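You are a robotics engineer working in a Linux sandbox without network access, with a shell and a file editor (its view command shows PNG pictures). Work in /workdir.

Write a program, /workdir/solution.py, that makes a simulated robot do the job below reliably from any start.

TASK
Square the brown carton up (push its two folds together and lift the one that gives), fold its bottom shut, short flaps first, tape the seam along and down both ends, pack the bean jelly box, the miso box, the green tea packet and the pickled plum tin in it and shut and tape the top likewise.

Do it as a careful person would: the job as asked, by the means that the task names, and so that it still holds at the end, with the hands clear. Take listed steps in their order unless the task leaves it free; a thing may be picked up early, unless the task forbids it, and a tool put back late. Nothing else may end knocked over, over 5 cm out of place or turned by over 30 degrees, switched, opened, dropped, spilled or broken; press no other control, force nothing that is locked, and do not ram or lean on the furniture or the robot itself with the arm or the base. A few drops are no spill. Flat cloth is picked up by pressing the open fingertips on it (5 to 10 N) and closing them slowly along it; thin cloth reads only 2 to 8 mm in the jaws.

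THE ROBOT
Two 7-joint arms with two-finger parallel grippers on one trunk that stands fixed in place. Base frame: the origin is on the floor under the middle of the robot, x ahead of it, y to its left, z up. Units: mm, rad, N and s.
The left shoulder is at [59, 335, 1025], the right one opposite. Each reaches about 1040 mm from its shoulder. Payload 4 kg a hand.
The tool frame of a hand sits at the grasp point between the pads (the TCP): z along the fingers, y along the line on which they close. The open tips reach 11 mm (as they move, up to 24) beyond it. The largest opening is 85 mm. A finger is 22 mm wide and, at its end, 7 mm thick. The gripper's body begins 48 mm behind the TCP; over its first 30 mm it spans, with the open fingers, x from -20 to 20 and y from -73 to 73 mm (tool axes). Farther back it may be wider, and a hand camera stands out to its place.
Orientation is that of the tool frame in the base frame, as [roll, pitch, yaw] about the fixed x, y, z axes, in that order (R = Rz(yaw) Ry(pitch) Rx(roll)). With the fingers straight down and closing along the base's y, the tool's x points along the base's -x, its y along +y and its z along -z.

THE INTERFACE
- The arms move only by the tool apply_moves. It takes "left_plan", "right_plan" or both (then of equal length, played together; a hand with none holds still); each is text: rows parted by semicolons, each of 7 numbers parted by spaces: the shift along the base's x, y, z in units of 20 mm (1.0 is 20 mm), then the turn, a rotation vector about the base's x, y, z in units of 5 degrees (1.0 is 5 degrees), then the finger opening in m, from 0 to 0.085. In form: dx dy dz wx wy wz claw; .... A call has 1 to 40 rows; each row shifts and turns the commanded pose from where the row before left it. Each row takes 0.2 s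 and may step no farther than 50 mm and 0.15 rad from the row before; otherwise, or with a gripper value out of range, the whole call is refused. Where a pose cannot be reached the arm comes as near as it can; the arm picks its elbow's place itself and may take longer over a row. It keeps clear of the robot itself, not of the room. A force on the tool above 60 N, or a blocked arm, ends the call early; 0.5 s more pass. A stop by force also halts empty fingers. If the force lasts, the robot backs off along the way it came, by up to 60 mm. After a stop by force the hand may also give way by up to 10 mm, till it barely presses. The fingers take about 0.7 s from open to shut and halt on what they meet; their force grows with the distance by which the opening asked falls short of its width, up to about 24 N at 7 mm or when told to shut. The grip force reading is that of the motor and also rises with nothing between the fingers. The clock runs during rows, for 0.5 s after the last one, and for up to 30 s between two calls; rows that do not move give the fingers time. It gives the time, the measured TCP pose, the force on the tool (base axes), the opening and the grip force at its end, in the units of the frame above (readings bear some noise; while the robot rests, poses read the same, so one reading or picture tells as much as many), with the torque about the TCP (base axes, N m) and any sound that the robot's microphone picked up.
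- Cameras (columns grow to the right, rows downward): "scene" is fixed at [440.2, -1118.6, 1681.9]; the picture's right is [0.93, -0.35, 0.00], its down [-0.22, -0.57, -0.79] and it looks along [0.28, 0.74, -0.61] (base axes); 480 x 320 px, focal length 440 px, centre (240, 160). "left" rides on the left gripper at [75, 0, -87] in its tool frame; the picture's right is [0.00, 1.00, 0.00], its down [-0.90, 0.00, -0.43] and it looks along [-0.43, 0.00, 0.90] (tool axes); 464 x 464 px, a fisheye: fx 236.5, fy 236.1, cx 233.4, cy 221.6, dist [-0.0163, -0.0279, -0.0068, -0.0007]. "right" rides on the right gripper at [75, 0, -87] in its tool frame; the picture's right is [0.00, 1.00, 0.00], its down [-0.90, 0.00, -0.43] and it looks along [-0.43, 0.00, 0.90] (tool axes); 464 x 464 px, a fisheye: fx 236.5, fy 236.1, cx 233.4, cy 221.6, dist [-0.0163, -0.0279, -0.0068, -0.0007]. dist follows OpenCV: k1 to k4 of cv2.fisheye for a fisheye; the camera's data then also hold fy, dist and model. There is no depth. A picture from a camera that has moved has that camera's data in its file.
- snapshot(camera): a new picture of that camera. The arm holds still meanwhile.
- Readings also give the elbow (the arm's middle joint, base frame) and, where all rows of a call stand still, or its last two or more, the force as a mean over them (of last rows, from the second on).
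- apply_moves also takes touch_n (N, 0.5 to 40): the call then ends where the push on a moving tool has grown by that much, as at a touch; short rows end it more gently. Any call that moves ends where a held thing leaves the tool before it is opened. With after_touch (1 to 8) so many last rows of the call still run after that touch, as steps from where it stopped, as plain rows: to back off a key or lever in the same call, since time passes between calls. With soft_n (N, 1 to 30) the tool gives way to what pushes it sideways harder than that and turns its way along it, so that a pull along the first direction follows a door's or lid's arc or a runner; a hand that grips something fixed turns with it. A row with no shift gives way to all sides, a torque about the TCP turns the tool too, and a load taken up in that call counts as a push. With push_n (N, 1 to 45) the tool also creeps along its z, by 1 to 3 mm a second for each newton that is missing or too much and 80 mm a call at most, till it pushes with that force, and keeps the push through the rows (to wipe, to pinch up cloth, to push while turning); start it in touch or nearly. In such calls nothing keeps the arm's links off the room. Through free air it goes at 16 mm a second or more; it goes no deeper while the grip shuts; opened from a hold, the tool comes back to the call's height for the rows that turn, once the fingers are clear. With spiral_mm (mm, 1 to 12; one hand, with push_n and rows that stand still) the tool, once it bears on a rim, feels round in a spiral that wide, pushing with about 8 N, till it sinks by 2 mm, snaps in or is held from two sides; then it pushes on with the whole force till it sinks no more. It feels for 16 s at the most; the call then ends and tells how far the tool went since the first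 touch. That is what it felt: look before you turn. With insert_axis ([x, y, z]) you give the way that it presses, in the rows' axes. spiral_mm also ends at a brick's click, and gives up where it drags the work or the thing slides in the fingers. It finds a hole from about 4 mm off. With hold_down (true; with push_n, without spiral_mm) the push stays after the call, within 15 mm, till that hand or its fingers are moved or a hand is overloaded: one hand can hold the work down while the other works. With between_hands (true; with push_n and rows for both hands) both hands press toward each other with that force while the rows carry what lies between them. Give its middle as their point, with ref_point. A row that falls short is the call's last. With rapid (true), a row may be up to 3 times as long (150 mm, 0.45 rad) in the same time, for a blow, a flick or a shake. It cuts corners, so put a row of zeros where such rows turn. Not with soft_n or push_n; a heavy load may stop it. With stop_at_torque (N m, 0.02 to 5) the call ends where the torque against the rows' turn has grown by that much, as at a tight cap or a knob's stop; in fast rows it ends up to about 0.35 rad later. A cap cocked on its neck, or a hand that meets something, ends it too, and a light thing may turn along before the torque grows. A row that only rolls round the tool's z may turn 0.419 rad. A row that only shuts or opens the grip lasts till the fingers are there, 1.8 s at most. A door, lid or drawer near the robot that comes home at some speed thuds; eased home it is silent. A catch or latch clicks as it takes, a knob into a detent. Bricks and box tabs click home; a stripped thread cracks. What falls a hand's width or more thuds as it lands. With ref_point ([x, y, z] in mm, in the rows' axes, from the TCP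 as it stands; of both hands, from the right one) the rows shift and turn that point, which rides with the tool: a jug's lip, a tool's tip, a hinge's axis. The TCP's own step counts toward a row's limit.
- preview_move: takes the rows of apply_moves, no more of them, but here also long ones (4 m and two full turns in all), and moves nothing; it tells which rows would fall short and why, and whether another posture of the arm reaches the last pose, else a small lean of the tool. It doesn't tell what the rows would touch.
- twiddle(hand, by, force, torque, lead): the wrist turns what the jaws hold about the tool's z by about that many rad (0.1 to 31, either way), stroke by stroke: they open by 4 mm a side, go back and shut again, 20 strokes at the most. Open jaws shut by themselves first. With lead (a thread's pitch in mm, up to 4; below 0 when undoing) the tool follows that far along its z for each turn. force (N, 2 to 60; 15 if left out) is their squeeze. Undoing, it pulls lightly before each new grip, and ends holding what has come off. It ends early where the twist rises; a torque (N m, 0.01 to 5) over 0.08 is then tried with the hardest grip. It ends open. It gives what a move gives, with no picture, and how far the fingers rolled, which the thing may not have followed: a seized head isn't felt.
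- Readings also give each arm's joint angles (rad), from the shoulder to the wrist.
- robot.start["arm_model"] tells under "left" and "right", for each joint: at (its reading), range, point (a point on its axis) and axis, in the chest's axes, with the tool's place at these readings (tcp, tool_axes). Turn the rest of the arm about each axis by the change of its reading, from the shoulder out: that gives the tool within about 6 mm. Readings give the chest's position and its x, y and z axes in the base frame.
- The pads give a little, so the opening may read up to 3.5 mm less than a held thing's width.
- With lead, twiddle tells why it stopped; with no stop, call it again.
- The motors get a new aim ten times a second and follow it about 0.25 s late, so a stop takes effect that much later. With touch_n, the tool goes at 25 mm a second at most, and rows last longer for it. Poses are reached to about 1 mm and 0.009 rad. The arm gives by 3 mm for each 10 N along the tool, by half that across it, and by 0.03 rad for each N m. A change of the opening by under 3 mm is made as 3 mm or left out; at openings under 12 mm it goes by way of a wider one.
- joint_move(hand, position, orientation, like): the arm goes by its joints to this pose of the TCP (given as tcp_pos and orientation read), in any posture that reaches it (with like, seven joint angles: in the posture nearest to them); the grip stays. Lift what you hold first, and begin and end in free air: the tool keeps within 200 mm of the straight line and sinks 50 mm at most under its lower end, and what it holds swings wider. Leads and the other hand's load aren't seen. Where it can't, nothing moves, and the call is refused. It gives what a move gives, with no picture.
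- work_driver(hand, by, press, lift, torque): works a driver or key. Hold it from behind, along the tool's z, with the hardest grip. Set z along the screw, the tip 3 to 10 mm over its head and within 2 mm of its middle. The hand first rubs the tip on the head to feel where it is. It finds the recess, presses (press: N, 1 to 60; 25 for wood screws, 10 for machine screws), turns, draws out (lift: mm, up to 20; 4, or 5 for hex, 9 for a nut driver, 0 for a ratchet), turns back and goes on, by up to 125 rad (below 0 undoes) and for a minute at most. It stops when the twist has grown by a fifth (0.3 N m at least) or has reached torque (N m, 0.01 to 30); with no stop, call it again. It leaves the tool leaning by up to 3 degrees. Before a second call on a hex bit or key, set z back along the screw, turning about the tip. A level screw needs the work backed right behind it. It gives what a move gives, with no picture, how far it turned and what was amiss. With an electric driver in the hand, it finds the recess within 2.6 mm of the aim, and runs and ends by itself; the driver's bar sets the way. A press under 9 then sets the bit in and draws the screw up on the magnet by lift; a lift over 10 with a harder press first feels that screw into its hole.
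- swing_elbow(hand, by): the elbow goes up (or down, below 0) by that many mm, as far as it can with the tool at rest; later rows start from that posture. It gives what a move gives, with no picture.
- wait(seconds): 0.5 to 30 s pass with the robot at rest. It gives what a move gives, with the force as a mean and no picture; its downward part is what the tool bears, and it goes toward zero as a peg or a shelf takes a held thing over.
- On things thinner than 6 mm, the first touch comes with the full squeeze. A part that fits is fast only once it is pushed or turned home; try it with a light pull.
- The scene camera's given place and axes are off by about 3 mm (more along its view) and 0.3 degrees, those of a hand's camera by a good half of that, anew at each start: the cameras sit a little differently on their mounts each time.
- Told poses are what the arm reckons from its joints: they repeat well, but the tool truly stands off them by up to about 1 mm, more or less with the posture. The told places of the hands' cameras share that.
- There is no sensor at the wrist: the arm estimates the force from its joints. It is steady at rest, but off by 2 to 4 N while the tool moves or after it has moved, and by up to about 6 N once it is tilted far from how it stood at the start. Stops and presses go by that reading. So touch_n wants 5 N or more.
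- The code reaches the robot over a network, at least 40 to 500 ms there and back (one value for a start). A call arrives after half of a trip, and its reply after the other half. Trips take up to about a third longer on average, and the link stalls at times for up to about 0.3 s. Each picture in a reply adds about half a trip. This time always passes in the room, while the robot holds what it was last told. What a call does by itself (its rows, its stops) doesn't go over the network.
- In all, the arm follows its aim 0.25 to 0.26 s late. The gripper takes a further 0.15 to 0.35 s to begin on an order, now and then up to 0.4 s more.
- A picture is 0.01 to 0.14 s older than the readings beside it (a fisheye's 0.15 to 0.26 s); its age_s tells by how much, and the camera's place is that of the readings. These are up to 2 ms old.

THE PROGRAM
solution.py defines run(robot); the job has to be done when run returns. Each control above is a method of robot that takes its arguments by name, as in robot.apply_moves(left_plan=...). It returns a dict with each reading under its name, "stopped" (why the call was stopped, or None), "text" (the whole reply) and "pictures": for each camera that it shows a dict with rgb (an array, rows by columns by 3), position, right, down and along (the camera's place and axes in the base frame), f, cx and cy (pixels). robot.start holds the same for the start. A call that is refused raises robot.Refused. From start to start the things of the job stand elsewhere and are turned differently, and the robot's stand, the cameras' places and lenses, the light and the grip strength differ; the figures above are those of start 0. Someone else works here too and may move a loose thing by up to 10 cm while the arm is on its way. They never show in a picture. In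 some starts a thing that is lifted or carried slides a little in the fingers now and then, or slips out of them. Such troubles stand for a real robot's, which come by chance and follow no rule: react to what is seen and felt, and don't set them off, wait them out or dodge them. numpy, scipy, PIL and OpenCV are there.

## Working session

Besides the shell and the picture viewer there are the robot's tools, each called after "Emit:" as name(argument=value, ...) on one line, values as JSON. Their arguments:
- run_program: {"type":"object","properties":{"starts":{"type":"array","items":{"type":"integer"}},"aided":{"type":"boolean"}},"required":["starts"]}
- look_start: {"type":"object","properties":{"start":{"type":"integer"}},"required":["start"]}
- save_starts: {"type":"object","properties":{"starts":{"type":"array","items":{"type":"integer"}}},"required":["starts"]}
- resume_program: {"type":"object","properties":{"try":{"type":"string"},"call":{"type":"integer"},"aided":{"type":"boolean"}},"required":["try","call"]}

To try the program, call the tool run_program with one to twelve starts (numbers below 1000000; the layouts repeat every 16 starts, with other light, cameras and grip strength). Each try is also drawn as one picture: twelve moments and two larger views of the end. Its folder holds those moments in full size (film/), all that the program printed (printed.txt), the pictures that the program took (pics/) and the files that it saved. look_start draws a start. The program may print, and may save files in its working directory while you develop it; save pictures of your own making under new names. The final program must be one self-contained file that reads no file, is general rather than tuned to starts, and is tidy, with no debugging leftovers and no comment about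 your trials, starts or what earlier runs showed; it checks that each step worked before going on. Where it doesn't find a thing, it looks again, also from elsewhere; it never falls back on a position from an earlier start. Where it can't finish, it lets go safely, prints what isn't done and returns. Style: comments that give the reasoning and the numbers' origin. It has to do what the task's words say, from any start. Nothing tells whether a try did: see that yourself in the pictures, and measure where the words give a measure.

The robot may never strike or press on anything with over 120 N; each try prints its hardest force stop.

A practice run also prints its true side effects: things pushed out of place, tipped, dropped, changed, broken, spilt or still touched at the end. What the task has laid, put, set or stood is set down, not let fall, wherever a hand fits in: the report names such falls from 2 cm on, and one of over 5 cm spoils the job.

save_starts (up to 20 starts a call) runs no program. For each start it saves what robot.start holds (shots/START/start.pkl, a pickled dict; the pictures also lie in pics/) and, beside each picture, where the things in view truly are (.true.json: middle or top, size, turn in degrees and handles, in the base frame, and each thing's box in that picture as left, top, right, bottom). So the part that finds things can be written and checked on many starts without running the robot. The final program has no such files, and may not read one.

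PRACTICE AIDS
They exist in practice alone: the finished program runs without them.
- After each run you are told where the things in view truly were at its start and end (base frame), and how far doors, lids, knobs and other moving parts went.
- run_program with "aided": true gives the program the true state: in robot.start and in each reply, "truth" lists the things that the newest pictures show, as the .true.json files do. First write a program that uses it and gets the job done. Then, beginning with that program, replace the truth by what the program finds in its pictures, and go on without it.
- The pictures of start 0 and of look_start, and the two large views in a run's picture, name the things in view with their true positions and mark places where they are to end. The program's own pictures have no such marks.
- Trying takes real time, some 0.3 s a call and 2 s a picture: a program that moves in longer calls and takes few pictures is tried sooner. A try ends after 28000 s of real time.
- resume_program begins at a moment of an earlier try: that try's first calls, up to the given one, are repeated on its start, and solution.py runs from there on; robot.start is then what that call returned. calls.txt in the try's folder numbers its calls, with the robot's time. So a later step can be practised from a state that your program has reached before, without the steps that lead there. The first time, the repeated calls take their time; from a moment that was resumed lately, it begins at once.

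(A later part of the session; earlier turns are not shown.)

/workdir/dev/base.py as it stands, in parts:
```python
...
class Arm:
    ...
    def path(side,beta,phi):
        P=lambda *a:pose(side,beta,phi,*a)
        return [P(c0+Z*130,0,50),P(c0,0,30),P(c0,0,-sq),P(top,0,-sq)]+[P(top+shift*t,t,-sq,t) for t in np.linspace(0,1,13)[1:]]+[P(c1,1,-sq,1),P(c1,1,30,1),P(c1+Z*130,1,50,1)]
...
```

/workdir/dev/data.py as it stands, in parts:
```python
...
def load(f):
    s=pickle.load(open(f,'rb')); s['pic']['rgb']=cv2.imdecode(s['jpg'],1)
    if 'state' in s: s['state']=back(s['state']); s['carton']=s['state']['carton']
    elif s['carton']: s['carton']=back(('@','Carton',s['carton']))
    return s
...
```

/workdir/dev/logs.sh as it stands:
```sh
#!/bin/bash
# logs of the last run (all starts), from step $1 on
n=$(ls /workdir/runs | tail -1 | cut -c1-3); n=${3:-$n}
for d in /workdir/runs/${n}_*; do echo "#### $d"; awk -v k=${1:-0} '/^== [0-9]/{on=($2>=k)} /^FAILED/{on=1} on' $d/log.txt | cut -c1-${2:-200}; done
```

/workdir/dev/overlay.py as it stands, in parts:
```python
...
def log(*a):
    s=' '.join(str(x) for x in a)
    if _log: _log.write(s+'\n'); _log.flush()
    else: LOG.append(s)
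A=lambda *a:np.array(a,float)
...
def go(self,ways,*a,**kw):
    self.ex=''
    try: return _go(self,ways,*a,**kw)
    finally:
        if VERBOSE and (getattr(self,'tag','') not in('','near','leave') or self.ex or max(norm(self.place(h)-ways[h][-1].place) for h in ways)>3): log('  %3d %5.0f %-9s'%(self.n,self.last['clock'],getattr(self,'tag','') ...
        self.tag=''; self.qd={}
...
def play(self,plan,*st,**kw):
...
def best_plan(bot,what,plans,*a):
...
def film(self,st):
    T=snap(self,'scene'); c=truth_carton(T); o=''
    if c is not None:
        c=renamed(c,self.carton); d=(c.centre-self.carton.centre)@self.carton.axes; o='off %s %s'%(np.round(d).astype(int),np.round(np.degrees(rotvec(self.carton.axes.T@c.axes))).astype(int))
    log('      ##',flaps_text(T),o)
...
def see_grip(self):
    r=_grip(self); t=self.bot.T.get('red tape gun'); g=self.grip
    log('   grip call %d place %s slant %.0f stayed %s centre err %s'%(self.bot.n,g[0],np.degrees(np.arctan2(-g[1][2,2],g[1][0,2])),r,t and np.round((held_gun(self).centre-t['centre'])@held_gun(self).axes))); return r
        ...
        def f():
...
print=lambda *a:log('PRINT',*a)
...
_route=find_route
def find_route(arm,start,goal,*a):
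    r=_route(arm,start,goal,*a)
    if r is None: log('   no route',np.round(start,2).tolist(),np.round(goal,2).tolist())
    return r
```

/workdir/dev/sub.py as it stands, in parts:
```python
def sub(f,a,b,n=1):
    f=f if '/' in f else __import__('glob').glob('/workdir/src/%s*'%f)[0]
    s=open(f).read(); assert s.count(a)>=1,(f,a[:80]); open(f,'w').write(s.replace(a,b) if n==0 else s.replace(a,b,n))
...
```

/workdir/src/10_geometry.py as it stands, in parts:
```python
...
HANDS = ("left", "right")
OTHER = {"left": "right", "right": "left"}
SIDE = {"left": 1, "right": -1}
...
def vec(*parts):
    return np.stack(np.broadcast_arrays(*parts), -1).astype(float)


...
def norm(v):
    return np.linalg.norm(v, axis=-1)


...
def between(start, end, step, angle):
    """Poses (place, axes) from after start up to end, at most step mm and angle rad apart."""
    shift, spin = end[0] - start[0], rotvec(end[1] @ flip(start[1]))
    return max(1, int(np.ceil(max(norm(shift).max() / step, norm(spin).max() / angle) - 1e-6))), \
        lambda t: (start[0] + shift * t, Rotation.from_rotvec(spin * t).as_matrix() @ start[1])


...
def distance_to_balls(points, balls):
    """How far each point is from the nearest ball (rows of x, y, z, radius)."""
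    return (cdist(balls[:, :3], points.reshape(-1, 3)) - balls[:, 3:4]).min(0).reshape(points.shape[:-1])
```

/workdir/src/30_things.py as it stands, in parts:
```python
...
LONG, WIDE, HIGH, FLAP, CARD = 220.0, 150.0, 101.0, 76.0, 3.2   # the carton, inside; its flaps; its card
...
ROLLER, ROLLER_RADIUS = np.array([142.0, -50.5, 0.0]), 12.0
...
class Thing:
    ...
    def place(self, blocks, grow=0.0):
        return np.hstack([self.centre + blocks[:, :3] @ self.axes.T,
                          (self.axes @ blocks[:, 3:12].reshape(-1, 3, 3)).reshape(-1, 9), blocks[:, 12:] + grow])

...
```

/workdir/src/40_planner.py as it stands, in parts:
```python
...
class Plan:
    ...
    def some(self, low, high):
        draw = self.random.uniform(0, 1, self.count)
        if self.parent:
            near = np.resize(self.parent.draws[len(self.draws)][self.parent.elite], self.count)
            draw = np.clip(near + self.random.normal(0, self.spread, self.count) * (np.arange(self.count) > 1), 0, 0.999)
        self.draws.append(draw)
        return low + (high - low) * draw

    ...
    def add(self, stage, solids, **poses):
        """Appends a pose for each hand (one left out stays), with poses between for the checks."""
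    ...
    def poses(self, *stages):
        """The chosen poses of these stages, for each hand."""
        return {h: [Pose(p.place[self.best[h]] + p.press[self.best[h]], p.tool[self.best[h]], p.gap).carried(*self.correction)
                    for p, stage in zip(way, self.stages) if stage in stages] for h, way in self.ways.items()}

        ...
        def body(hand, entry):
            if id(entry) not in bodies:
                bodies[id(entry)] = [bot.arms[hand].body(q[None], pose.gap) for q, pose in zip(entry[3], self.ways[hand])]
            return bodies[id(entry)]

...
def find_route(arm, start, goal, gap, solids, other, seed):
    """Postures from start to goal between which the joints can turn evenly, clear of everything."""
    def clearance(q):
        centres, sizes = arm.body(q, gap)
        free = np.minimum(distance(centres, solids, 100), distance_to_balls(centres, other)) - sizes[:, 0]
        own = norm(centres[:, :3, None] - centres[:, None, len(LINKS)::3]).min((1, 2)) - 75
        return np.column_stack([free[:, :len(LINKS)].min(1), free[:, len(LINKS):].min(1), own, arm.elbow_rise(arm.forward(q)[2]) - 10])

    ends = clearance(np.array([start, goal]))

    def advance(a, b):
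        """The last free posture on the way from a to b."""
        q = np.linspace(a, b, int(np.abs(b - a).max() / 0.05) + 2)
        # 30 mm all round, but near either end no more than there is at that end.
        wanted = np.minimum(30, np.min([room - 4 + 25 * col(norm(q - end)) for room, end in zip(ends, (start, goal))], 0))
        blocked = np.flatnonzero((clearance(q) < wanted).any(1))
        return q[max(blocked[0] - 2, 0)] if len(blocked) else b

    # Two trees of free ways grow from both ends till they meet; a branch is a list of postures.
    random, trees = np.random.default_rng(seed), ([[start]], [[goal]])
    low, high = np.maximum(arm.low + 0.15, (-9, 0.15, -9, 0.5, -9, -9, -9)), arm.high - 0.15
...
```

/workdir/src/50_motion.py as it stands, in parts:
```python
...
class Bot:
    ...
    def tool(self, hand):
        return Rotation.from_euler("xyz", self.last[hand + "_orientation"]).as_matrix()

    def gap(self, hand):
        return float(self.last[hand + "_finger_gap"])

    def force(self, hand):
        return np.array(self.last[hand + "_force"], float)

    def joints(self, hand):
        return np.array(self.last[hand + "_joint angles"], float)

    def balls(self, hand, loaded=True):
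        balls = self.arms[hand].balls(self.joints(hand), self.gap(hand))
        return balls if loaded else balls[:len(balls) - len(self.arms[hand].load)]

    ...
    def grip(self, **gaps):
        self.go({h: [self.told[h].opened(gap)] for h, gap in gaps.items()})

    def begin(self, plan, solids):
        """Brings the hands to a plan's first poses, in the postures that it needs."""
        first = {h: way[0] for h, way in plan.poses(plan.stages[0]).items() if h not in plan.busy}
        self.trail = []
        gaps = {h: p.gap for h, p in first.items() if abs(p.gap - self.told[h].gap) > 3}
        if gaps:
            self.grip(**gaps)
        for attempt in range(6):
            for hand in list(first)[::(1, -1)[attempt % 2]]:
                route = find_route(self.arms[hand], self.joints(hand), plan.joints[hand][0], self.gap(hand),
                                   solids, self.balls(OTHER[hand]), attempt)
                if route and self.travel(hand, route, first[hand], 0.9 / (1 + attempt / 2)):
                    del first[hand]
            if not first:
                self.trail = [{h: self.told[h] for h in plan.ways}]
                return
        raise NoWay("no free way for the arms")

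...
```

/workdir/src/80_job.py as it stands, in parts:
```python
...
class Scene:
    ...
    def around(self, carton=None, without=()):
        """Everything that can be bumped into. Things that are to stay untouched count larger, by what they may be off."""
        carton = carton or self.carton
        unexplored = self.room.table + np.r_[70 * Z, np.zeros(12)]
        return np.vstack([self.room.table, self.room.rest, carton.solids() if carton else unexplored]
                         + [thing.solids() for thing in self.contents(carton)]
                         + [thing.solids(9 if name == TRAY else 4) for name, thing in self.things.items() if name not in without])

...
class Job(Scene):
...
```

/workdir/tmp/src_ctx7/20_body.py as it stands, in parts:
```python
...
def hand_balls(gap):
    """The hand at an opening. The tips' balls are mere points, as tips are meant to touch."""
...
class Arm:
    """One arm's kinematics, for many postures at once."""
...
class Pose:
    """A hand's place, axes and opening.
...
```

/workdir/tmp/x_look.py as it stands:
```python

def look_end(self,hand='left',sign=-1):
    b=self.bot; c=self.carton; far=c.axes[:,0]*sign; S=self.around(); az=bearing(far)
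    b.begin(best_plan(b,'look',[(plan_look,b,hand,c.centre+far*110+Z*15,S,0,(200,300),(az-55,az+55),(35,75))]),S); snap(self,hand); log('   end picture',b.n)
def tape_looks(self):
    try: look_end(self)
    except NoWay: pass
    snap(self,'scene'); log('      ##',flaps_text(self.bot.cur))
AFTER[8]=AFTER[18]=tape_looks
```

```bash
cd /workdir; cat runs/056_start101/log.txt runs/056_start101/printed.txt | cut -c1-200 | tail; dev/logs.sh 7 220
```

```text
#### /workdir/runs/057_start102
== 7 tape the bottom  call 145  t=404
 plan tape the seam =1.00 1.00 2s ['r az178 ln52', 'l az82 ln41']
   grip call 153 place [-44.4 -18.   -2.9] slant 54 stayed False centre err [-8. -5.  2.]
  154   431 stick     R e[ 2 -6  0] F[ 4 -9 -3] g28 L e[ 0  4 -1] F[-1  5  4] g65 
    stick told [229.8 -22.3  -7.6] meas [241.6 -23.3  -5.5] e [ 5.6 -0.1] F [ 9.2 -3.4] eL [-2.5  3.1 -1.3] 
  156   443 on        R e[1 1 0] F[ 0 -2 -5] g22 L e[ 0  0 -1] F[1 0 4] g62 
    on told [126.8  25.4  34.2] meas [127.5  25.6  34.3] e [0.3 0.1] F [ 0.7 -4.9] eL [-0.1 -0.1 -0.6] 
  157   445 make way  R e[0 0 0] F[ 0 -2 -5] g22 L e[ 0  1 -1] F[-1  0  3] g0 
  158   447 brace     R e[0 0 0] F[ 0 -2 -5] g22 L e[ 0  0 -1] F[1 0 5] g0 
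  159   455 along     R e[-1  0  0] F[ 2 -3 -6] g22 L e[ 0  0 -1] F[1 0 5] g0 heard: thud, thud
    along told [-21.6  19.4  56.2] meas [-22.3  19.1  56.2] e [-0.8 -0.4] F [ 3.5 -6.4] eL [ 0.3 -0.3 -1. ] heard: thud, thud
      ##  
    edge told [-25.4  22.6  56.2] meas [-25.2  21.9  56.2] e [ 0.3 -0.5] F [ 1.3 -5.3] eL [ 0.2 -0.1 -0.8] 
    edge told [-31.9  20.4  56.2] meas [-32.2  20.   56.3] e [-0.3 -0.6] F [ 0.9 -5.3] eL [ 0.2 -0.1 -0.9] 
    edge told [-30.5  15.2  56.2] meas [-31.1  15.4  56.3] e [-0.6  0. ] F [ 1.3 -5.3] eL [ 0.2 -0.1 -0.9] 
    edge told [-23.6   0.4  56.2] meas [-23.9  -0.1  56.3] e [-0.4 -0.7] F [ 0.4 -5.6] eL [ 0.2 -0.1 -0.9] 
    down told [-24.6  -3.6  56.2] meas [-24.5  -4.1  56.3] e [-0.2 -0.7] F [ 1.3 -4.9] eL [ 0.2 -0.1 -0.9] 
    down told [-23.6  -7.6  56.2] meas [-23.8  -7.6  56.2] e [-0.1  0.1] F [ 1.6 -5.1] eL [ 0.2 -0.1 -0.9] 
    down told [-22.6 -11.6  56.2] meas [-22.7 -11.5  56.3] e [-0.2 -0.1] F [ 0.6 -5.6] eL [ 0.2 -0.1 -0.9] 
    down told [-21.6 -15.6  56.2] meas [-22.3 -15.8  56.3] e [-0.8 -0.4] F [ 2.  -4.5] eL [ 0.2 -0.1 -0.9] 
      ##  
    down told [-20.6 -19.6  56.2] meas [-20.9 -20.   56.3] e [-0.4 -0.6] F [ 1.8 -4.6] eL [ 0.2 -0.1 -0.8] 
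    down told [-19.6 -23.6  56.2] meas [-19.9 -23.9  56.3] e [-0.5 -0.5] F [ 1.8 -5.5] eL [ 0.2 -0.1 -0.9] 
    down told [-18.6 -27.6  56.2] meas [-19.5 -27.8  56.2] e [-1.  -0.1] F [ 1.4 -5.1] eL [ 0.2 -0.1 -0.9] 
    down told [-17.6 -31.6  56.2] meas [-18.1 -32.1  56.2] e [-0.5 -0.4] F [ 2.3 -6.3] eL [ 0.2 -0.1 -0.9] 
      ##  
    down told [-16.6 -35.6  56.2] meas [-16.8 -35.8  56.3] e [-0.5 -0.4] F [ 2.9 -6.7] eL [ 0.2 -0.1 -0.9] 
    down told [-15.6 -39.6  56.2] meas [-15.8 -39.6  56.3] e [-0.6 -0.2] F [ 2.3 -6.3] eL [ 0.2 -0.1 -0.9] 
    down told [-14.6 -43.6  56.2] meas [-15.1 -44.2  56.3] e [-0.6 -0.8] F [ 1.  -5.9] eL [ 0.2 -0.1 -0.8] 
    down told [-13.6 -47.6  56.2] meas [-14.2 -47.4  56.3] e [-0.7  0. ] F [ 2.3 -4.8] eL [ 0.2 -0.1 -0.9] 
      ##  
  180   473 cut       R e[ 0  1 -1] F[ 0 -1 -6] g22 L e[ 0  0 -1] F[1 0 5] g0 
    cut told [-12.7 -42.1  40. ] meas [-13.3 -42.3  40.2] e [-1.1 -0.6] F [ 0.8 -5.6] eL [ 0.2 -0.1 -0.8] 
  181   475 cut again R e[ 0  1 -1] F[-1 -2 -6] g22 L e[ 0  0 -1] F[1 1 4] g0 
    cut again told [ -7.5 -40.5  34. ] meas [ -7.7 -41.1  34.3] e [-1.  -0.9] F [ 0.9 -6. ] eL [ 0.2 -0.1 -0.8] 
  183   481 let go    R e[ 0  1 -1] F[ 1 -2 -5] g22 L e[ 0  1 -1] F[-1 -1  2] g0 
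      ##  
   grip call 185 place [-55.4 -18.   -3.6] slant 68 stayed False centre err [-3.  1.  0.]
 plan look =1.00 1.00 0s ['l az100 ln46']
   end picture 188
PRINT The carton is packed, and taped shut at both ends.
== END call 188 t=488 {'rip': 0, 'snap': 0, 'thud': 2}
```

View /workdir/runs/057_start102/film.png

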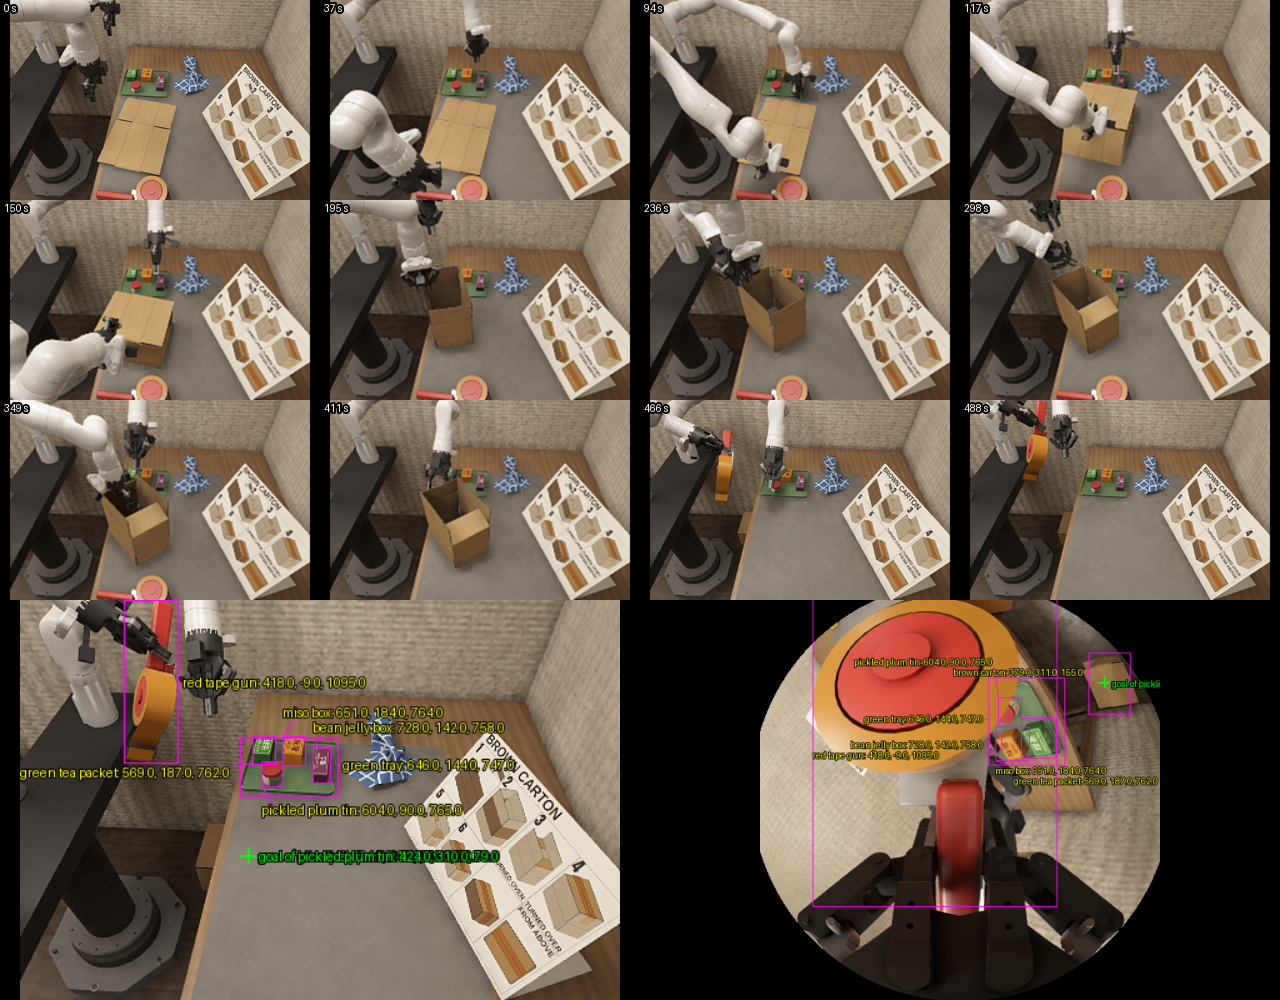

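```bash
cd /workdir; sed -n '1,/== 6/p' runs/055_start102/log.txt | cut -c1-170 | grep -vE "^ plan|unconv"; head -5 runs/057_start102/calls.txt; paste <(cut -d' ' -f1,2,4 runs/055_start102/calls.txt | sed -n '1,143p') <(cut -d' ' -f2,4 runs/057_start102/calls.txt | sed -n '1,143p') | awk 'NR%8==0'
```

```text
== 0 find the things  call 0  t=0
room [490. 480. 740.] 0.0 {'left': array([0.1, 0.1], dtype=float32), 'right': array([0.1, 0.1], dtype=float32)}
== 1 choose where to work  call 4  t=5
   spot [ 610. -140.  740.] -45.0
== 2 square the carton  call 4  t=5
      why: 0.35 l low5 [-7 -3  8] s29 ; 0.49 l reach start0
      why: 0.49 l raise24 [ -7  55 -63] s14
   17    86 hover     L e[0 0 0] F[-2  0  5] g0 R e[0 0 0] F[ 0 -2  1] g36 
   20    94 down      L e[0 0 0] F[0 0 3] g0 R e[0 0 0] F[ 1 -1  0] g36 
   21    95 low       L e[0 0 0] F[-1  0  3] g0 R e[ 0 -1  0] F[ 0 -2 -1] g36 
   22    97 squeeze   L e[ 3 12 -1] F[ 0 12  4] g0 R e[ -1 -10   1] F[ -2 -13   1] g38 
   23   102 crack     L e[ 3 11 -1] F[ 0 12  3] g0 R e[ -1 -11   0] F[ -2 -15   1] g39 
   24   111 raise     L e[0 1 0] F[0 2 2] g0 R e[ 3  1 15] F[-3 -5 22] g40 
   25   114 let go    L e[-1  1  0] F[-1  1  5] g0 R e[ 3  1 14] F[-3 -5 22] g40 
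   27   119 beyond    L e[-1  0  1] F[-2  2  4] g0 R e[ 3 -5 10] F[-5 -7 16] g37 stopped in row 11 (right hand): the held thing left the tool
   29   139 back      L e[0 0 1] F[-2  2  5] g0 R e[ 0 -1  3] F[-1 -2  6] g37 
== 3 stand the carton bottom up  call 32  t=142
   see_carton carton call 38 moved 2mm 0deg err [ 2  5 -1] 0deg skew 91.6/91.2 0.79/18/1.4
   40   166 take      R e[ 0 -5  0] F[-1 -9 -1] g60 L e[3 6 0] F[1 8 3] g0 
   41   174 turn      R e[ 2 -6 -1] F[  3 -10   0] g60 L e[ 0  6 -2] F[-3  9  6] g0 
   42   176 set       R e[0 0 0] F[ 1 -2  1] g60 L e[0 1 0] F[ 0 -1  5] g0 
   see_carton carton call 45 moved 7mm 4deg err [0 3 0] 0deg skew 86.0/85.8 0.69/142/32.8
== 4 put it in place  call 45  t=178
   55   200 drag+set  R e[0 0 1] F[ 0 -2  3] g4 
   REFUSED joint_move it found no way there; nothing moved left [0.06, 0.8, -1.17, 2.03, 1.71, 0.42, -1.86] [0.18, 0.66, -1.03, 1.69, 1.62, 0.55, -1.32]
   67   229           L e[-3  2 -7] F[ -4   3 -10] g26 
   REFUSED joint_move it found no way there; nothing moved right [0.1, 0.52, -0.3, 1.08, 0.13, 1.57, -1.16] [0.1, 0.54, -0.29, 1.09, 0.1, 1.57, -1.13]
   69   231           R e[ 2 -1  3] F[ 4 -5  7] g26 
   see_carton carton call 73 moved 16mm 0deg err [0 2 0] 0deg skew 93.6/94.3 0.67/222/65.1
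   80   249 drag+set  L e[0 0 0] F[ 2 -2  1] g4 R e[0 0 1] F[ 1 -2  0] g4 
== 5 shut the bottom  call 84  t=252
   95   279 fold      R e[0 1 1] F[ 2 -1  3] g0 
   see_flaps carton call 99 moved 3mm 1deg err [-3  4  0] 0deg skew 90.9/90.5 0.60/187/87.0
  105   310 fold      R e[0 0 1] F[ 1 -3  4] g0 
   see_flaps carton call 109 moved 2mm 1deg err [-3  4  0] 0deg skew 90.9/91.0 0.60/213/80.4
  117   341 catch+spa R e[0 0 1] F[ 1 -1  5] g85 
      why: 0.66 r bend3 [  7 -46   7] s16
  123   361 bend+fold L e[-1 -2 10] F[-3  1 17] g0 
  124   364 withdraw  R e[ 0 -1  1] F[ 1 -1 -1] g85 
  125   366 turn      L e[ 3 -1  7] F[ 2 -2 13] g0 
  131   380 bend+fold R e[ 1  1 13] F[-1  0 17] g0 
  132   384 spread+ho L e[ 1  0 12] F[-2  1 23] g64 
== 6 take the tape gun  call 135  t=386
1 2.8 s joint_move
2 5.2 s joint_move
3 5.3 s snapshot
4 5.7 s snapshot
5 30.0 s apply_moves
8 40.3 joint_move	40.3 joint_move
16 79.1 snapshot	79.1 snapshot
24 110.8 apply_moves	110.8 apply_moves
32 142.8 snapshot	142.8 snapshot
40 166.5 apply_moves	166.5 apply_moves
48 187.1 joint_move	187.1 joint_move
56 201.4 apply_moves	201.4 apply_moves
64 223.8 joint_move	223.8 joint_move
72 239.8 joint_move	236.0 joint_move
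80 251.5 apply_moves	246.8 apply_moves
88 267.4 joint_move	261.9 joint_move
96 290.8 snapshot	285.2 snapshot
104 319.0 wait	313.5 wait
112 333.5 snapshot	327.9 snapshot
120 355.0 apply_moves	349.5 apply_moves
128 374.1 apply_moves	368.6 apply_moves
136 396.4 joint_move	390.7 joint_move
```

```bash
cd /workdir; cat dev/data.py | head -50; cat > tmp/c1.py <<'E'
import sys; sys.path.insert(0,'dev')
from data import *
import pickle
k,s,start=pickle.load(open('runs/055_start101/state04.pkl','rb'))
arms={h:Arm(start,h) for h in HANDS}
for ql,qr in (([0.32, 0.51, -0.7, 1.75, 1.67, 0.31, -1.5],[0.14, 0.47, -0.35, 1.2, 0.26, 1.45, 1.89]),([0.35, 0.49, -0.63, 1.75, 1.66, 0.26, -1.52],[0.14, 0.47, -0.35, 1.2, 0.26, 1.45, 1.89]),([0.18, 0.66, -1.03, 1.69, 1.62, 0.55, -1.32],[0.1, 0.52, -0.3, 1.08, 0.13, 1.57, -1.16])):
    a,b=arms['left'].balls(np.array(ql),26),arms['right'].balls(np.array(qr),26)
    d=cdist(a[:,:3],b[:,:3])-a[:,3:]-b[:,3]; i,j=np.unravel_index(d.argmin(),d.shape); print(d.min(),i,j,hand_balls(26)[i-8],hand_balls(26)[j-8])
E
python3 tmp/c1.py
```

```text
"""looks of earlier runs: groups of shots taken at one moment, with the truth"""
import sys,glob,pickle,os,json; sys.path.insert(0,'/workdir/dev'); os.environ['OMP_NUM_THREADS']=os.environ['OPENBLAS_NUM_THREADS']='1'
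import numpy as np, build, cv2
G={}; exec(compile(build.dev(99,verbose=False,mock=True),'sol','exec'),G); G['find']=G['_find']; globals().update({k:v for k,v in G.items() if not k.startswith('__') and k!='print'})
def rundir(r):
    rr=r.split('_'); return glob.glob('/workdir/runs/%03d_*%s'%(int(rr[0]),'start'+rr[1] if rr[1:] else ''))[0]
def number(d): return int(d.split('start')[-1])
def arms_of(d):
    keep=pickle.load(open(sorted(glob.glob(d+'/state*.pkl'))[0],'rb'))[2]; return {h:Arm(keep,h) for h in HANDS}
def layout(d): return json.load(open('/workdir/dev/layouts/%d.json'%(number(d)%16)))
def room_of(d):
    r=layout(d)['room']; return Room(np.array(r[0]),r[1])
def back(o):
    if isinstance(o,tuple) and len(o)==3 and isinstance(o[0],str) and o[0]=='@':
        x=object.__new__(G[o[1]]); x.__dict__.update(back(o[2])); return x
    if isinstance(o,dict): return {k:back(v) for k,v in o.items()}
    return o
def load(f):
    s=pickle.load(open(f,'rb')); s['pic']['rgb']=cv2.imdecode(s['jpg'],1)
    if 'state' in s: s['state']=back(s['state']); s['carton']=s['state']['carton']
    elif s['carton']: s['carton']=back(('@','Carton',s['carton']))
    return s
def shot(r,n): return load(rundir(r)+'/shot%03d.pkl'%n)
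def groups(d):
    out=[]
    for f in sorted(glob.glob(d+'/shot*.pkl')):
        s=load(f)
        if out and out[-1][-1]['n']==s['n']-1 and s['cam'] not in [o['cam'] for o in out[-1]]: out[-1].append(s)
        else: out.append([s])
    return out
def truth(g):
    T={}
    for s in g: T.update(s['truth'])
    return T
def as_carton(c): return c
def balls_of(s,arms): return np.vstack([arms[h].balls(s['q'][h],s['gap'][h]) for h in HANDS])
def greys(d):
    room=room_of(d); arms=arms_of(d); rng=np.random.default_rng(0); out={}
    for f in sorted(glob.glob(d+'/shot*.pkl'))[:2]:
        s=load(f); out[s['cam']]=View(s['pic'],balls_of(s,arms)).grey(room.corner+room.deep*rng.uniform(30,400,(3000,1))-room.leftward*rng.uniform(20,1350,(3000,1)))
    return out
def views_of(g,arms,grey): return [View(s['pic'],balls_of(s,arms),grey[s['cam']]) for s in g if s['cam']!='scene']
def draw(views,solids):
    ims=[]
    for v in views:
        im=np.ascontiguousarray(v.rgb[...,::-1].astype(np.uint8)); im[v.free<1e4]//=2; im[v.free<1e4,0]+=60
        w,l,_=block_edges(solids,6); p=on_blocks(solids,w,l); px,ok=v.shows(p); ok&=v.cast(p,solids)[0]>norm(p-v.place)-2.5
        for x,y in px[ok]: cv2.circle(im,(int(round(x)),int(round(y))),0,(255,255,0))
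        ims.append(im)
    return ims
-18.240707140927068 42 48 [  56.    0. -112.   17.   14.] [  87.   12. -107.    9.   10.]
-17.937342869691044 42 48 [  56.    0. -112.   17.   14.] [  87.   12. -107.    9.   10.]
-7.011720675231629 45 49 [ 87. -12. -91.   9.  10.] [-42.  -15.  -93.   10.5  10. ]
```

```bash
cd /workdir; cat dev/sub.py; cat > tmp/e1.py <<'E'
import sys; sys.path.insert(0,'dev')
from sub import *
sub('40','''    ends = clearance(np.array([start, goal]))
''','''    ends = clearance(np.array([start, goal]))
    centres, sizes = arm.body(goal[None], gap)
    if (distance_to_balls(centres, other) - sizes[:, 0]).min() < 8:
        return None     # the other arm has to go first
''')
sub('40','''def find_route(''','''def plan_aside(plan, hand, pose, solids, other):
    """A pose some way off that is clear of the other arm's balls."""
    shift = vec(plan.some(-150, 100), SIDE[hand] * plan.some(0, 250), plan.some(0, 150))
    plan.other[0], plan.cost = other, {hand: norm(shift) / 1000}
    plan.add("aside", solids, **{hand: pose + shift})


def find_route(''')
sub('50','''        for attempt in range(6):
            for hand in list(first)[::(1, -1)[attempt % 2]]:
''','''        for attempt in range(7):
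            if attempt == 2 and len(first) == 2:    # each hand is in the other one's way
                coming = {h: np.vstack([self.balls(h), self.arms[h].balls(plan.joints[h][0], self.gap(h))]) for h in HANDS}
                self.begin(best_plan(self, "make way", [(plan_aside, h, self.told[h], solids, coming[OTHER[h]]) for h in HANDS]), solids)
            for hand in list(first)[::(1, -1)[attempt % 2]]:
''')
E
python3 tmp/e1.py; cat > tmp/x_tab.py <<'E'

def report(self,tag):
    b=self.bot; c=self.carton; far=c.axes[:,0]; top=c.centre+Z*(HIGH/2+CARD)
    def roller(place,tool):
        ax=tool@self.grip[1].T; p=place-ax@self.grip[0]+ax@ROLLER-top; return A(p@far+LONG/2+CARD,p[2],np.degrees(np.arctan2(ax[:,0]@far,-ax[2,0])))
    t=roller(b.told['right'].place,b.told['right'].tool); m=roller(b.place('right'),b.tool('right')); e=b.place('right')-b.told['right'].place; f=b.force('right')
    log('   ',tag,'told',t,'meas',m,'e',A(e@far,e[2]),'F',A(f@far,f[2]),'eL %.1f g%.0f'%((b.place('left')-b.told['left'].place)@far,b.gap('right')),b.ex[:40])
def tape(self):
    global VERBOSE
    bot,solids=self.bot,self.around()
    for _ in range(4):
        plan=best_plan(bot,'tape the seam',[(plan_tape,self.carton,self.grip,self.holding,solids)]); bot.begin(plan,solids)
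        if self.see_grip(): break
    VERBOSE=False; film(self,'x')
    bot.play(plan,'stick',step=6,angle=.05); report(self,'stick')
    bot.play(plan,'on',step=6,angle=.05); report(self,'on'); bot.play(plan,'make way',step=12); bot.play(plan,'brace',step=6)
    bot.play(plan,'along',step=7,angle=.05); report(self,'along'); film(self,'x')
    far=self.carton.axes[:,0]; way=plan.poses('off')['right']
    for p in way[:4]: bot.go({'right':[p]},step=7); report(self,'edge')
    p=way[3]; ramp=not self.packed
    for k in range(1,10):
        bot.go({'right':[p-Z*4*k+far*1.5*(k-2)*ramp]},step=7); report(self,'down')
    film(self,'x'); sh={'right':far*8*ramp-Z*2}
    for p in between((bot.told['right'].place,bot.told['right'].tool),(plan.poses('cut')['right'][0].place,plan.poses('cut')['right'][0].tool),1,1)[1:]:
        for t in (.2,.4,.6,.8,1,1.2,1.4):
            n=bot.heard.count('snap'); q=p(t); bot.go({'right':[Pose(q[0]+sh['right']*min(t,1),q[1],0)]},step=4,angle=.03); report(self,'cut')
            if bot.heard.count('snap')>n: break
    VERBOSE=True
    bot.play(plan,'leave',step=10); bot.play(plan,'let go'); self.busy=set(); film(self,'x')
Job.tape=tape
E
cat tmp/x_look.py >> tmp/x_tab.py; timeout 570 python3 dev/mock.py 0,3,10,13 2>&1 | tail -5; grep -c "make way =" tmp/mock{0,3,10,13}.txt; python3 dev/build.py --extra tmp/x_tab.py
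```

```text
def sub(f,a,b,n=1):
    f=f if '/' in f else __import__('glob').glob('/workdir/src/%s*'%f)[0]
    s=open(f).read(); assert s.count(a)>=1,(f,a[:80]); open(f,'w').write(s.replace(a,b) if n==0 else s.replace(a,b,n))
def span(f,a,z,b):
    """replace from the start of a up to (not including) z"""
    f=f if '/' in f else __import__('glob').glob('/workdir/src/%s*'%f)[0]
    s=open(f).read(); i=s.index(a); j=s.index(z,i+1) if z else len(s); open(f,'w').write(s[:i]+b+s[j:])
 0 spot [ 611. -116.  740.] -42.0  | == END call 241 t=754 {'rip': 0, 'snap': 0, 'thud': 0} (73s)
 3 spot [ 366.7 -573.   740. ] -21.0 15:fold=0.59 SLID | == END call 240 t=751 {'rip': 0, 'snap': 0, 'thud': 0} (72s)
10 spot [607.2 221.9 740. ] -30.0 2:square=0.45 3:turn=0.46 5:fold=0.62 SLID SLID | == END call 239 t=745 {'rip': 0, 'snap': 0, 'thud': 0} (80s)
13 spot [627.5 200.3 740. ] -30.0 2:square=0.43 5:fold=0.62 SLID SLID | == END call 234 t=726 {'rip': 0, 'snap': 0, 'thud': 0} (81s)
tmp/mock0.txt:0
tmp/mock3.txt:0
tmp/mock10.txt:0
tmp/mock13.txt:0
```

Emit:
run_program(starts=[112,131,122,125], aided=true)

```text
start 112: the program ran to its end; ended at 1058 s after 439 calls; force stops 2, the hardest at 65 N; side effects: none; picture: runs/058_start112/film.png
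truly, at the start (base frame, mm): bean jelly box middle [735.0, 153.0, 758.0], turned -95.0 degrees; brown carton inside top [680.0, -75.0, 818.0], turned -108.0 degrees; miso box middle [661.0, 199.0, 764.0], turned -95.0 degrees; green tea packet middle [580.0, 206.0, 762.0], turned -95.0 degrees; pickled plum tin middle [609.0, 107.0, 765.0], turned -95.0 degrees; brown carton back bottom flap middle [592.0, -204.0, 751.0], turned to 0.0 degrees (shut 90.0, open 0.0); brown carton back wall middle [677.0, -231.0, 751.0], turned to 178.0 degrees (shut 90.0, open 0.0); brown carton front bottom flap middle [638.0, -61.0, 742.0], turned to 0.0 degrees (shut 90.0, open 0.0); brown carton left bottom flap middle [652.0, -29.0, 748.0], turned to 0.0 degrees (shut 90.0, open 0.0); green tray middle [654.0, 160.0, 747.0], turned -95.0 degrees; brown carton left wall middle [733.0, -55.0, 748.0], turned to 2.0 degrees (shut 90.0, open 0.0); brown carton back top flap middle [761.0, -258.0, 751.0], turned to 0.0 degrees (shut 90.0, open 0.0); brown carton front top flap middle [807.0, -116.0, 742.0], turned to 0.0 degrees (shut 90.0, open 0.0); brown carton left top flap middle [814.0, -81.0, 748.0], turned to 0.0 degrees (shut 90.0, open 0.0); red tape gun middle [709.0, -487.0, 769.0], turned 15.0 degrees
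truly, at the end (base frame, mm): brown carton middle [552.0, -169.0, 792.0], turned 137.0 degrees; red tape gun middle [700.0, -494.0, 769.0], turned 16.0 degrees; brown carton right top flap middle [551.0, -63.0, 839.0], turned to 90.0 degrees (shut 90.0, open 0.0); brown carton right wall middle [523.0, -37.0, 792.0], turned to 90.5 degrees (shut 90.0, open 0.0); brown carton back top flap middle [632.0, -85.0, 843.0], turned to 90.3 degrees (shut 90.0, open 0.0); brown carton front top flap middle [578.0, -141.0, 843.0], turned to 90.2 degrees (shut 90.0, open 0.0); brown carton back wall middle [658.0, -57.0, 792.0], turned to 89.5 degrees (shut 90.0, open 0.0); green tray middle [654.0, 160.0, 747.0], turned -95.0 degrees; yellow t-shirt middle [885.0, -708.0, 772.0], its own corners (two of the hem, then the upper outer ends) [[879.0, -629.0, 741.0], [888.0, -702.0, 741.0], [786.0, -757.0, 741.0], [961.0, -654.0, 741.0]], the middle of its top edge [861.0, -792.0, 745.0], 20% lying open; brown carton left top flap middle [660.0, -162.0, 839.0], turned to 90.0 degrees (shut 90.0, open 0.0); brown carton left wall middle [687.0, -189.0, 792.0], turned to 90.5 degrees (shut 90.0, open 0.0)
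truly, parts that move: brown carton back bottom flap turns from 90 (shut) to 0 (open) degrees: 0 at the start, 0 to 90.5 on the way, 89.9 at the end; brown carton back wall turns from 90 (shut) to 0 (open) degrees: 178 at the start, 45 to 178 on the way, 89.5 at the end; brown carton front bottom flap turns from 90 (shut) to 0 (open) degrees: 0 at the start, -0.1 to 90.3 on the way, 89.9 at the end; brown carton left bottom flap turns from 90 (shut) to 0 (open) degrees: 0 at the start, 0 to 115.8 on the way, 89.7 at the end; brown carton left wall turns from 90 (shut) to 0 (open) degrees: 2 at the start, 2 to 135 on the way, 90.5 at the end; brown carton back top flap turns from 90 (shut) to 0 (open) degrees: 0 at the start, 0 to 90.3 on the way, 90.3 at the end; brown carton front top flap turns from 90 (shut) to 0 (open) degrees: 0 at the start, -0.6 to 90.3 on the way, 90.2 at the end; brown carton left top flap turns from 90 (shut) to 0 (open) degrees: 0 at the start, 0 to 103.3 on the way, 90 at the end

start 131: the program ran to its end; ended at 998 s after 408 calls; force stops 0; side effects: none; picture: runs/058_start131/film.png
truly, at the start (base frame, mm): brown carton middle [414.0, -622.0, 742.0], turned -150.0 degrees; bean jelly box middle [642.0, -309.0, 758.0], turned -26.0 degrees; brown carton inside top [391.0, -584.0, 818.0], turned -150.0 degrees; miso box middle [572.0, -361.0, 764.0], turned -26.0 degrees; green tea packet middle [535.0, -435.0, 762.0], turned -26.0 degrees; pickled plum tin middle [638.0, -443.0, 765.0], turned -26.0 degrees; brown carton left bottom flap middle [401.0, -531.0, 748.0], turned to 0.0 degrees (shut 90.0, open 0.0); brown carton front bottom flap middle [369.0, -545.0, 742.0], turned to 0.0 degrees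 (shut 90.0, open 0.0); brown carton left wall middle [444.0, -604.0, 748.0], turned to 2.0 degrees (shut 90.0, open 0.0); brown carton back bottom flap middle [240.0, -621.0, 751.0], turned to 0.0 degrees (shut 90.0, open 0.0); brown carton right bottom flap middle [211.0, -642.0, 744.0], turned to -0.0 degrees (shut 90.0, open 0.0); brown carton back wall middle [284.0, -698.0, 751.0], turned to 178.0 degrees (shut 90.0, open 0.0); brown carton left top flap middle [487.0, -678.0, 748.0], turned to 0.0 degrees (shut 90.0, open 0.0); brown carton front top flap middle [459.0, -699.0, 742.0], turned to 0.0 degrees (shut 90.0, open 0.0); brown carton back top flap middle [329.0, -775.0, 751.0], turned to 0.0 degrees (shut 90.0, open 0.0); green tray middle [606.0, -383.0, 747.0], turned -26.0 degrees
truly, at the end (base frame, mm): brown carton middle [397.0, -501.0, 792.0], turned -20.0 degrees; brown carton left top flap middle [303.0, -549.0, 839.0], turned to 89.9 degrees (shut 90.0, open 0.0); brown carton left wall middle [267.0, -536.0, 792.0], turned to 89.5 degrees (shut 90.0, open 0.0); brown carton front top flap middle [385.0, -537.0, 843.0], turned to 90.3 degrees (shut 90.0, open 0.0); red tape gun middle [133.0, -921.0, 769.0], turned -55.0 degrees; brown carton back top flap middle [359.0, -610.0, 843.0], turned to 90.1 degrees (shut 90.0, open 0.0); brown carton back wall middle [346.0, -646.0, 792.0], turned to 90.5 degrees (shut 90.0, open 0.0); brown carton back bottom flap middle [359.0, -610.0, 742.0], turned to 90.0 degrees (shut 90.0, open 0.0); yellow t-shirt middle [126.0, -1198.0, 772.0], its own corners (two of the hem, then the upper outer ends) [[177.0, -1137.0, 741.0], [132.0, -1195.0, 741.0], [21.0, -1162.0, 741.0], [218.0, -1212.0, 741.0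]], the middle of its top edge [49.0, -1240.0, 745.0], 20% lying open; green tray middle [606.0, -383.0, 747.0], turned -26.0 degrees
truly, parts that move: brown carton left bottom flap turns from 90 (shut) to 0 (open) degrees: 0 at the start, 0 to 115.5 on the way, 89.7 at the end; brown carton front bottom flap turns from 90 (shut) to 0 (open) degrees: 0 at the start, 0 to 90.7 on the way, 90 at the end; brown carton left wall turns from 90 (shut) to 0 (open) degrees: 2 at the start, 2 to 135.1 on the way, 89.5 at the end; brown carton back bottom flap turns from 90 (shut) to 0 (open) degrees: 0 at the start, 0 to 90.3 on the way, 90 at the end; brown carton right bottom flap turns from 90 (shut) to 0 (open) degrees: -0 at the start, -0 to 117 on the way, 89.7 at the end; brown carton back wall turns from 90 (shut) to 0 (open) degrees: 178 at the start, 45 to 178 on the way, 90.5 at the end; brown carton left top flap turns from 90 (shut) to 0 (open) degrees: 0 at the start, 0 to 100.3 on the way, 89.9 at the end; brown carton front top flap turns from 90 (shut) to 0 (open) degrees: 0 at the start, -1.2 to 90.5 on the way, 90.3 at the end

start 122: the program ran to its end; ended at 988 s after 407 calls; force stops 0; side effects: none; picture: runs/058_start122/film.png
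truly, at the start (base frame, mm): brown carton middle [540.0, 355.0, 742.0], turned -28.0 degrees; bean jelly box middle [436.0, 598.0, 758.0], turned -46.0 degrees; brown carton inside top [520.0, 316.0, 818.0], turned -28.0 degrees; miso box middle [352.0, 573.0, 764.0], turned -46.0 degrees; green tea packet middle [293.0, 516.0, 762.0], turned -46.0 degrees; pickled plum tin middle [388.0, 473.0, 765.0], turned -46.0 degrees; green tray middle [377.0, 541.0, 747.0], turned -46.0 degrees; brown carton left top flap middle [549.0, 447.0, 748.0], turned to 0.0 degrees (shut 90.0, open 0.0); tea towel middle [504.0, 763.0, 757.0], its own corners [[440.0, 880.0, 741.0], [486.0, 795.0, 741.0], [492.0, 620.0, 741.0], [616.0, 796.0, 741.0]], 30% lying open; brown carton front top flap middle [582.0, 434.0, 742.0], turned to 0.0 degrees (shut 90.0, open 0.0); brown carton left wall middle [509.0, 372.0, 748.0], turned to 2.0 degrees (shut 90.0, open 0.0); brown carton left bottom flap middle [470.0, 297.0, 748.0], turned to 0.0 degrees (shut 90.0, open 0.0); brown carton front bottom flap middle [499.0, 277.0, 742.0], turned to 0.0 degrees (shut 90.0, open 0.0); brown carton back bottom flap middle [631.0, 207.0, 751.0], turned to 0.0 degrees (shut 90.0, open 0.0); brown carton back top flap middle [714.0, 364.0, 751.0], turned to 0.0 degrees (shut 90.0, open 0.0); brown carton right bottom flap middle [664.0, 194.0, 744.0], turned to -0.0 degrees (shut 90.0, open 0.0)
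truly, at the end (base frame, mm): brown carton middle [581.0, 160.0, 792.0], turned 154.0 degrees; brown carton right top flap middle [546.0, 264.0, 839.0], turned to 90.0 degrees (shut 90.0, open 0.0); brown carton right wall middle [511.0, 279.0, 792.0], turned to 87.8 degrees (shut 90.0, open 0.0); brown carton back top flap middle [626.0, 266.0, 843.0], turned to 90.3 degrees (shut 90.0, open 0.0); red tape gun middle [861.0, 145.0, 769.0], turned 61.0 degrees; brown carton left wall middle [712.0, 182.0, 792.0], turned to 87.8 degrees (shut 90.0, open 0.0); brown carton front top flap middle [597.0, 194.0, 843.0], turned to 90.2 degrees (shut 90.0, open 0.0); brown carton left top flap middle [677.0, 197.0, 839.0], turned to 90.0 degrees (shut 90.0, open 0.0); brown carton back wall middle [642.0, 301.0, 792.0], turned to 92.2 degrees (shut 90.0, open 0.0); green tray middle [377.0, 541.0, 747.0], turned -46.0 degrees; yellow t-shirt middle [1162.0, 90.0, 772.0], its own corners (two of the hem, then the upper outer ends) [[1102.0, 142.0, 741.0], [1159.0, 97.0, 741.0], [1126.0, -14.0, 741.0], [1177.0, 183.0, 741.0]], the middle of its top edge [1204.0, 14.0, 745.0], 20% lying open
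truly, parts that move: brown carton left top flap turns from 90 (shut) to 0 (open) degrees: 0 at the start, 0 to 102.6 on the way, 90 at the end; brown carton front top flap turns from 90 (shut) to 0 (open) degrees: 0 at the start, -0.1 to 90.3 on the way, 90.2 at the end; brown carton left wall turns from 90 (shut) to 0 (open) degrees: 2 at the start, 2 to 135 on the way, 87.8 at the end; brown carton left bottom flap turns from 90 (shut) to 0 (open) degrees: 0 at the start, 0 to 118.1 on the way, 89.7 at the end; brown carton front bottom flap turns from 90 (shut) to 0 (open) degrees: 0 at the start, -1.5 to 90.5 on the way, 90 at the end; brown carton back bottom flap turns from 90 (shut) to 0 (open) degrees: 0 at the start, 0 to 90.3 on the way, 90 at the end; brown carton back top flap turns from 90 (shut) to 0 (open) degrees: 0 at the start, 0 to 90.3 on the way, 90.3 at the end; brown carton right bottom flap turns from 90 (shut) to 0 (open) degrees: -0 at the start, -0.1 to 114.1 on the way, 89.7 at the end

start 125: the program ran to its end; ended at 1001 s after 384 calls; force stops 0; side effects: none; picture: runs/058_start125/film.png
truly, at the start (base frame, mm): brown carton middle [626.0, 336.0, 742.0], turned -45.0 degrees; bean jelly box middle [489.0, 560.0, 758.0], turned -45.0 degrees; brown carton inside top [594.0, 304.0, 818.0], turned -45.0 degrees; miso box middle [406.0, 533.0, 764.0], turned -45.0 degrees; green tea packet middle [348.0, 475.0, 762.0], turned -45.0 degrees; pickled plum tin middle [443.0, 434.0, 765.0], turned -45.0 degrees; green tray middle [431.0, 502.0, 747.0], turned -45.0 degrees; tea towel middle [539.0, 727.0, 757.0], its own corners [[476.0, 845.0, 741.0], [522.0, 759.0, 741.0], [527.0, 585.0, 741.0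], [652.0, 761.0, 741.0]], 30% lying open; brown carton left top flap middle [661.0, 421.0, 748.0], turned to 0.0 degrees (shut 90.0, open 0.0); brown carton left wall middle [601.0, 361.0, 748.0], turned to 2.0 degrees (shut 90.0, open 0.0); brown carton front top flap middle [689.0, 399.0, 742.0], turned to 0.0 degrees (shut 90.0, open 0.0); brown carton left bottom flap middle [541.0, 301.0, 748.0], turned to 0.0 degrees (shut 90.0, open 0.0); brown carton front bottom flap middle [563.0, 273.0, 742.0], turned to 0.0 degrees (shut 90.0, open 0.0)
truly, at the end (base frame, mm): brown carton middle [581.0, 160.0, 792.0], turned 148.0 degrees; miso box middle [587.0, 252.0, 778.0], turned 151.0 degrees; green tea packet middle [559.0, 261.0, 808.0], turned -29.0 degrees; red tape gun middle [841.0, 52.0, 769.0], turned 46.0 degrees; brown carton right top flap middle [557.0, 267.0, 840.0], turned to 88.8 degrees (shut 90.0, open 0.0); brown carton left wall middle [714.0, 168.0, 792.0], turned to 87.4 degrees (shut 90.0, open 0.0); brown carton back top flap middle [641.0, 268.0, 866.0], turned to 52.5 degrees (shut 90.0, open 0.0); brown carton left top flap middle [681.0, 186.0, 840.0], turned to 88.8 degrees (shut 90.0, open 0.0); brown carton right wall middle [524.0, 286.0, 792.0], turned to 87.4 degrees (shut 90.0, open 0.0); brown carton front top flap middle [597.0, 186.0, 866.0], turned to 52.7 degrees (shut 90.0, open 0.0); brown carton back wall middle [657.0, 294.0, 792.0], turned to 92.6 degrees (shut 90.0, open 0.0); brown carton right bottom flap middle [557.0, 267.0, 745.0], turned to 89.7 degrees (shut 90.0, open 0.0); green tray middle [431.0, 502.0, 747.0], turned -45.0 degrees; brown carton back bottom flap middle [637.0, 261.0, 742.0], turned to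 90.0 degrees (shut 90.0, open 0.0); yellow t-shirt middle [1198.0, 55.0, 772.0], its own corners (two of the hem, then the upper outer ends) [[1137.0, 106.0, 741.0], [1195.0, 62.0, 741.0], [1162.0, -50.0, 741.0], [1212.0, 147.0, 741.0]], the middle of its top edge [1240.0, -22.0, 745.0], 20% lying open; tea towel middle [539.0, 727.0, 757.0], its own corners [[476.0, 845.0, 741.0], [522.0, 759.0, 741.0], [527.0, 585.0, 741.0], [652.0, 761.0, 741.0]], 30% lying open
truly, parts that move: brown carton left top flap turns from 90 (shut) to 0 (open) degrees: 0 at the start, 0 to 104 on the way, 88.8 at the end; brown carton left wall turns from 90 (shut) to 0 (open) degrees: 2 at the start, 2 to 135 on the way, 87.4 at the end; brown carton front top flap turns from 90 (shut) to 0 (open) degrees: 0 at the start, 0 to 90.1 on the way, 52.7 at the end; brown carton left bottom flap turns from 90 (shut) to 0 (open) degrees: 0 at the start, 0 to 116.7 on the way, 89.7 at the end; brown carton front bottom flap turns from 90 (shut) to 0 (open) degrees: 0 at the start, 0 to 90.4 on the way, 90 at the end; brown carton right bottom flap turns from 90 (shut) to 0 (open) degrees: -0 at the start, -0 to 107.7 on the way, 89.7 at the end; brown carton back bottom flap turns from 90 (shut) to 0 (open) degrees: 0 at the start, 0 to 90.3 on the way, 90 at the end; brown carton back wall turns from 90 (shut) to 0 (open) degrees: 178 at the start, 45 to 178 on the way, 92.6 at the end
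```

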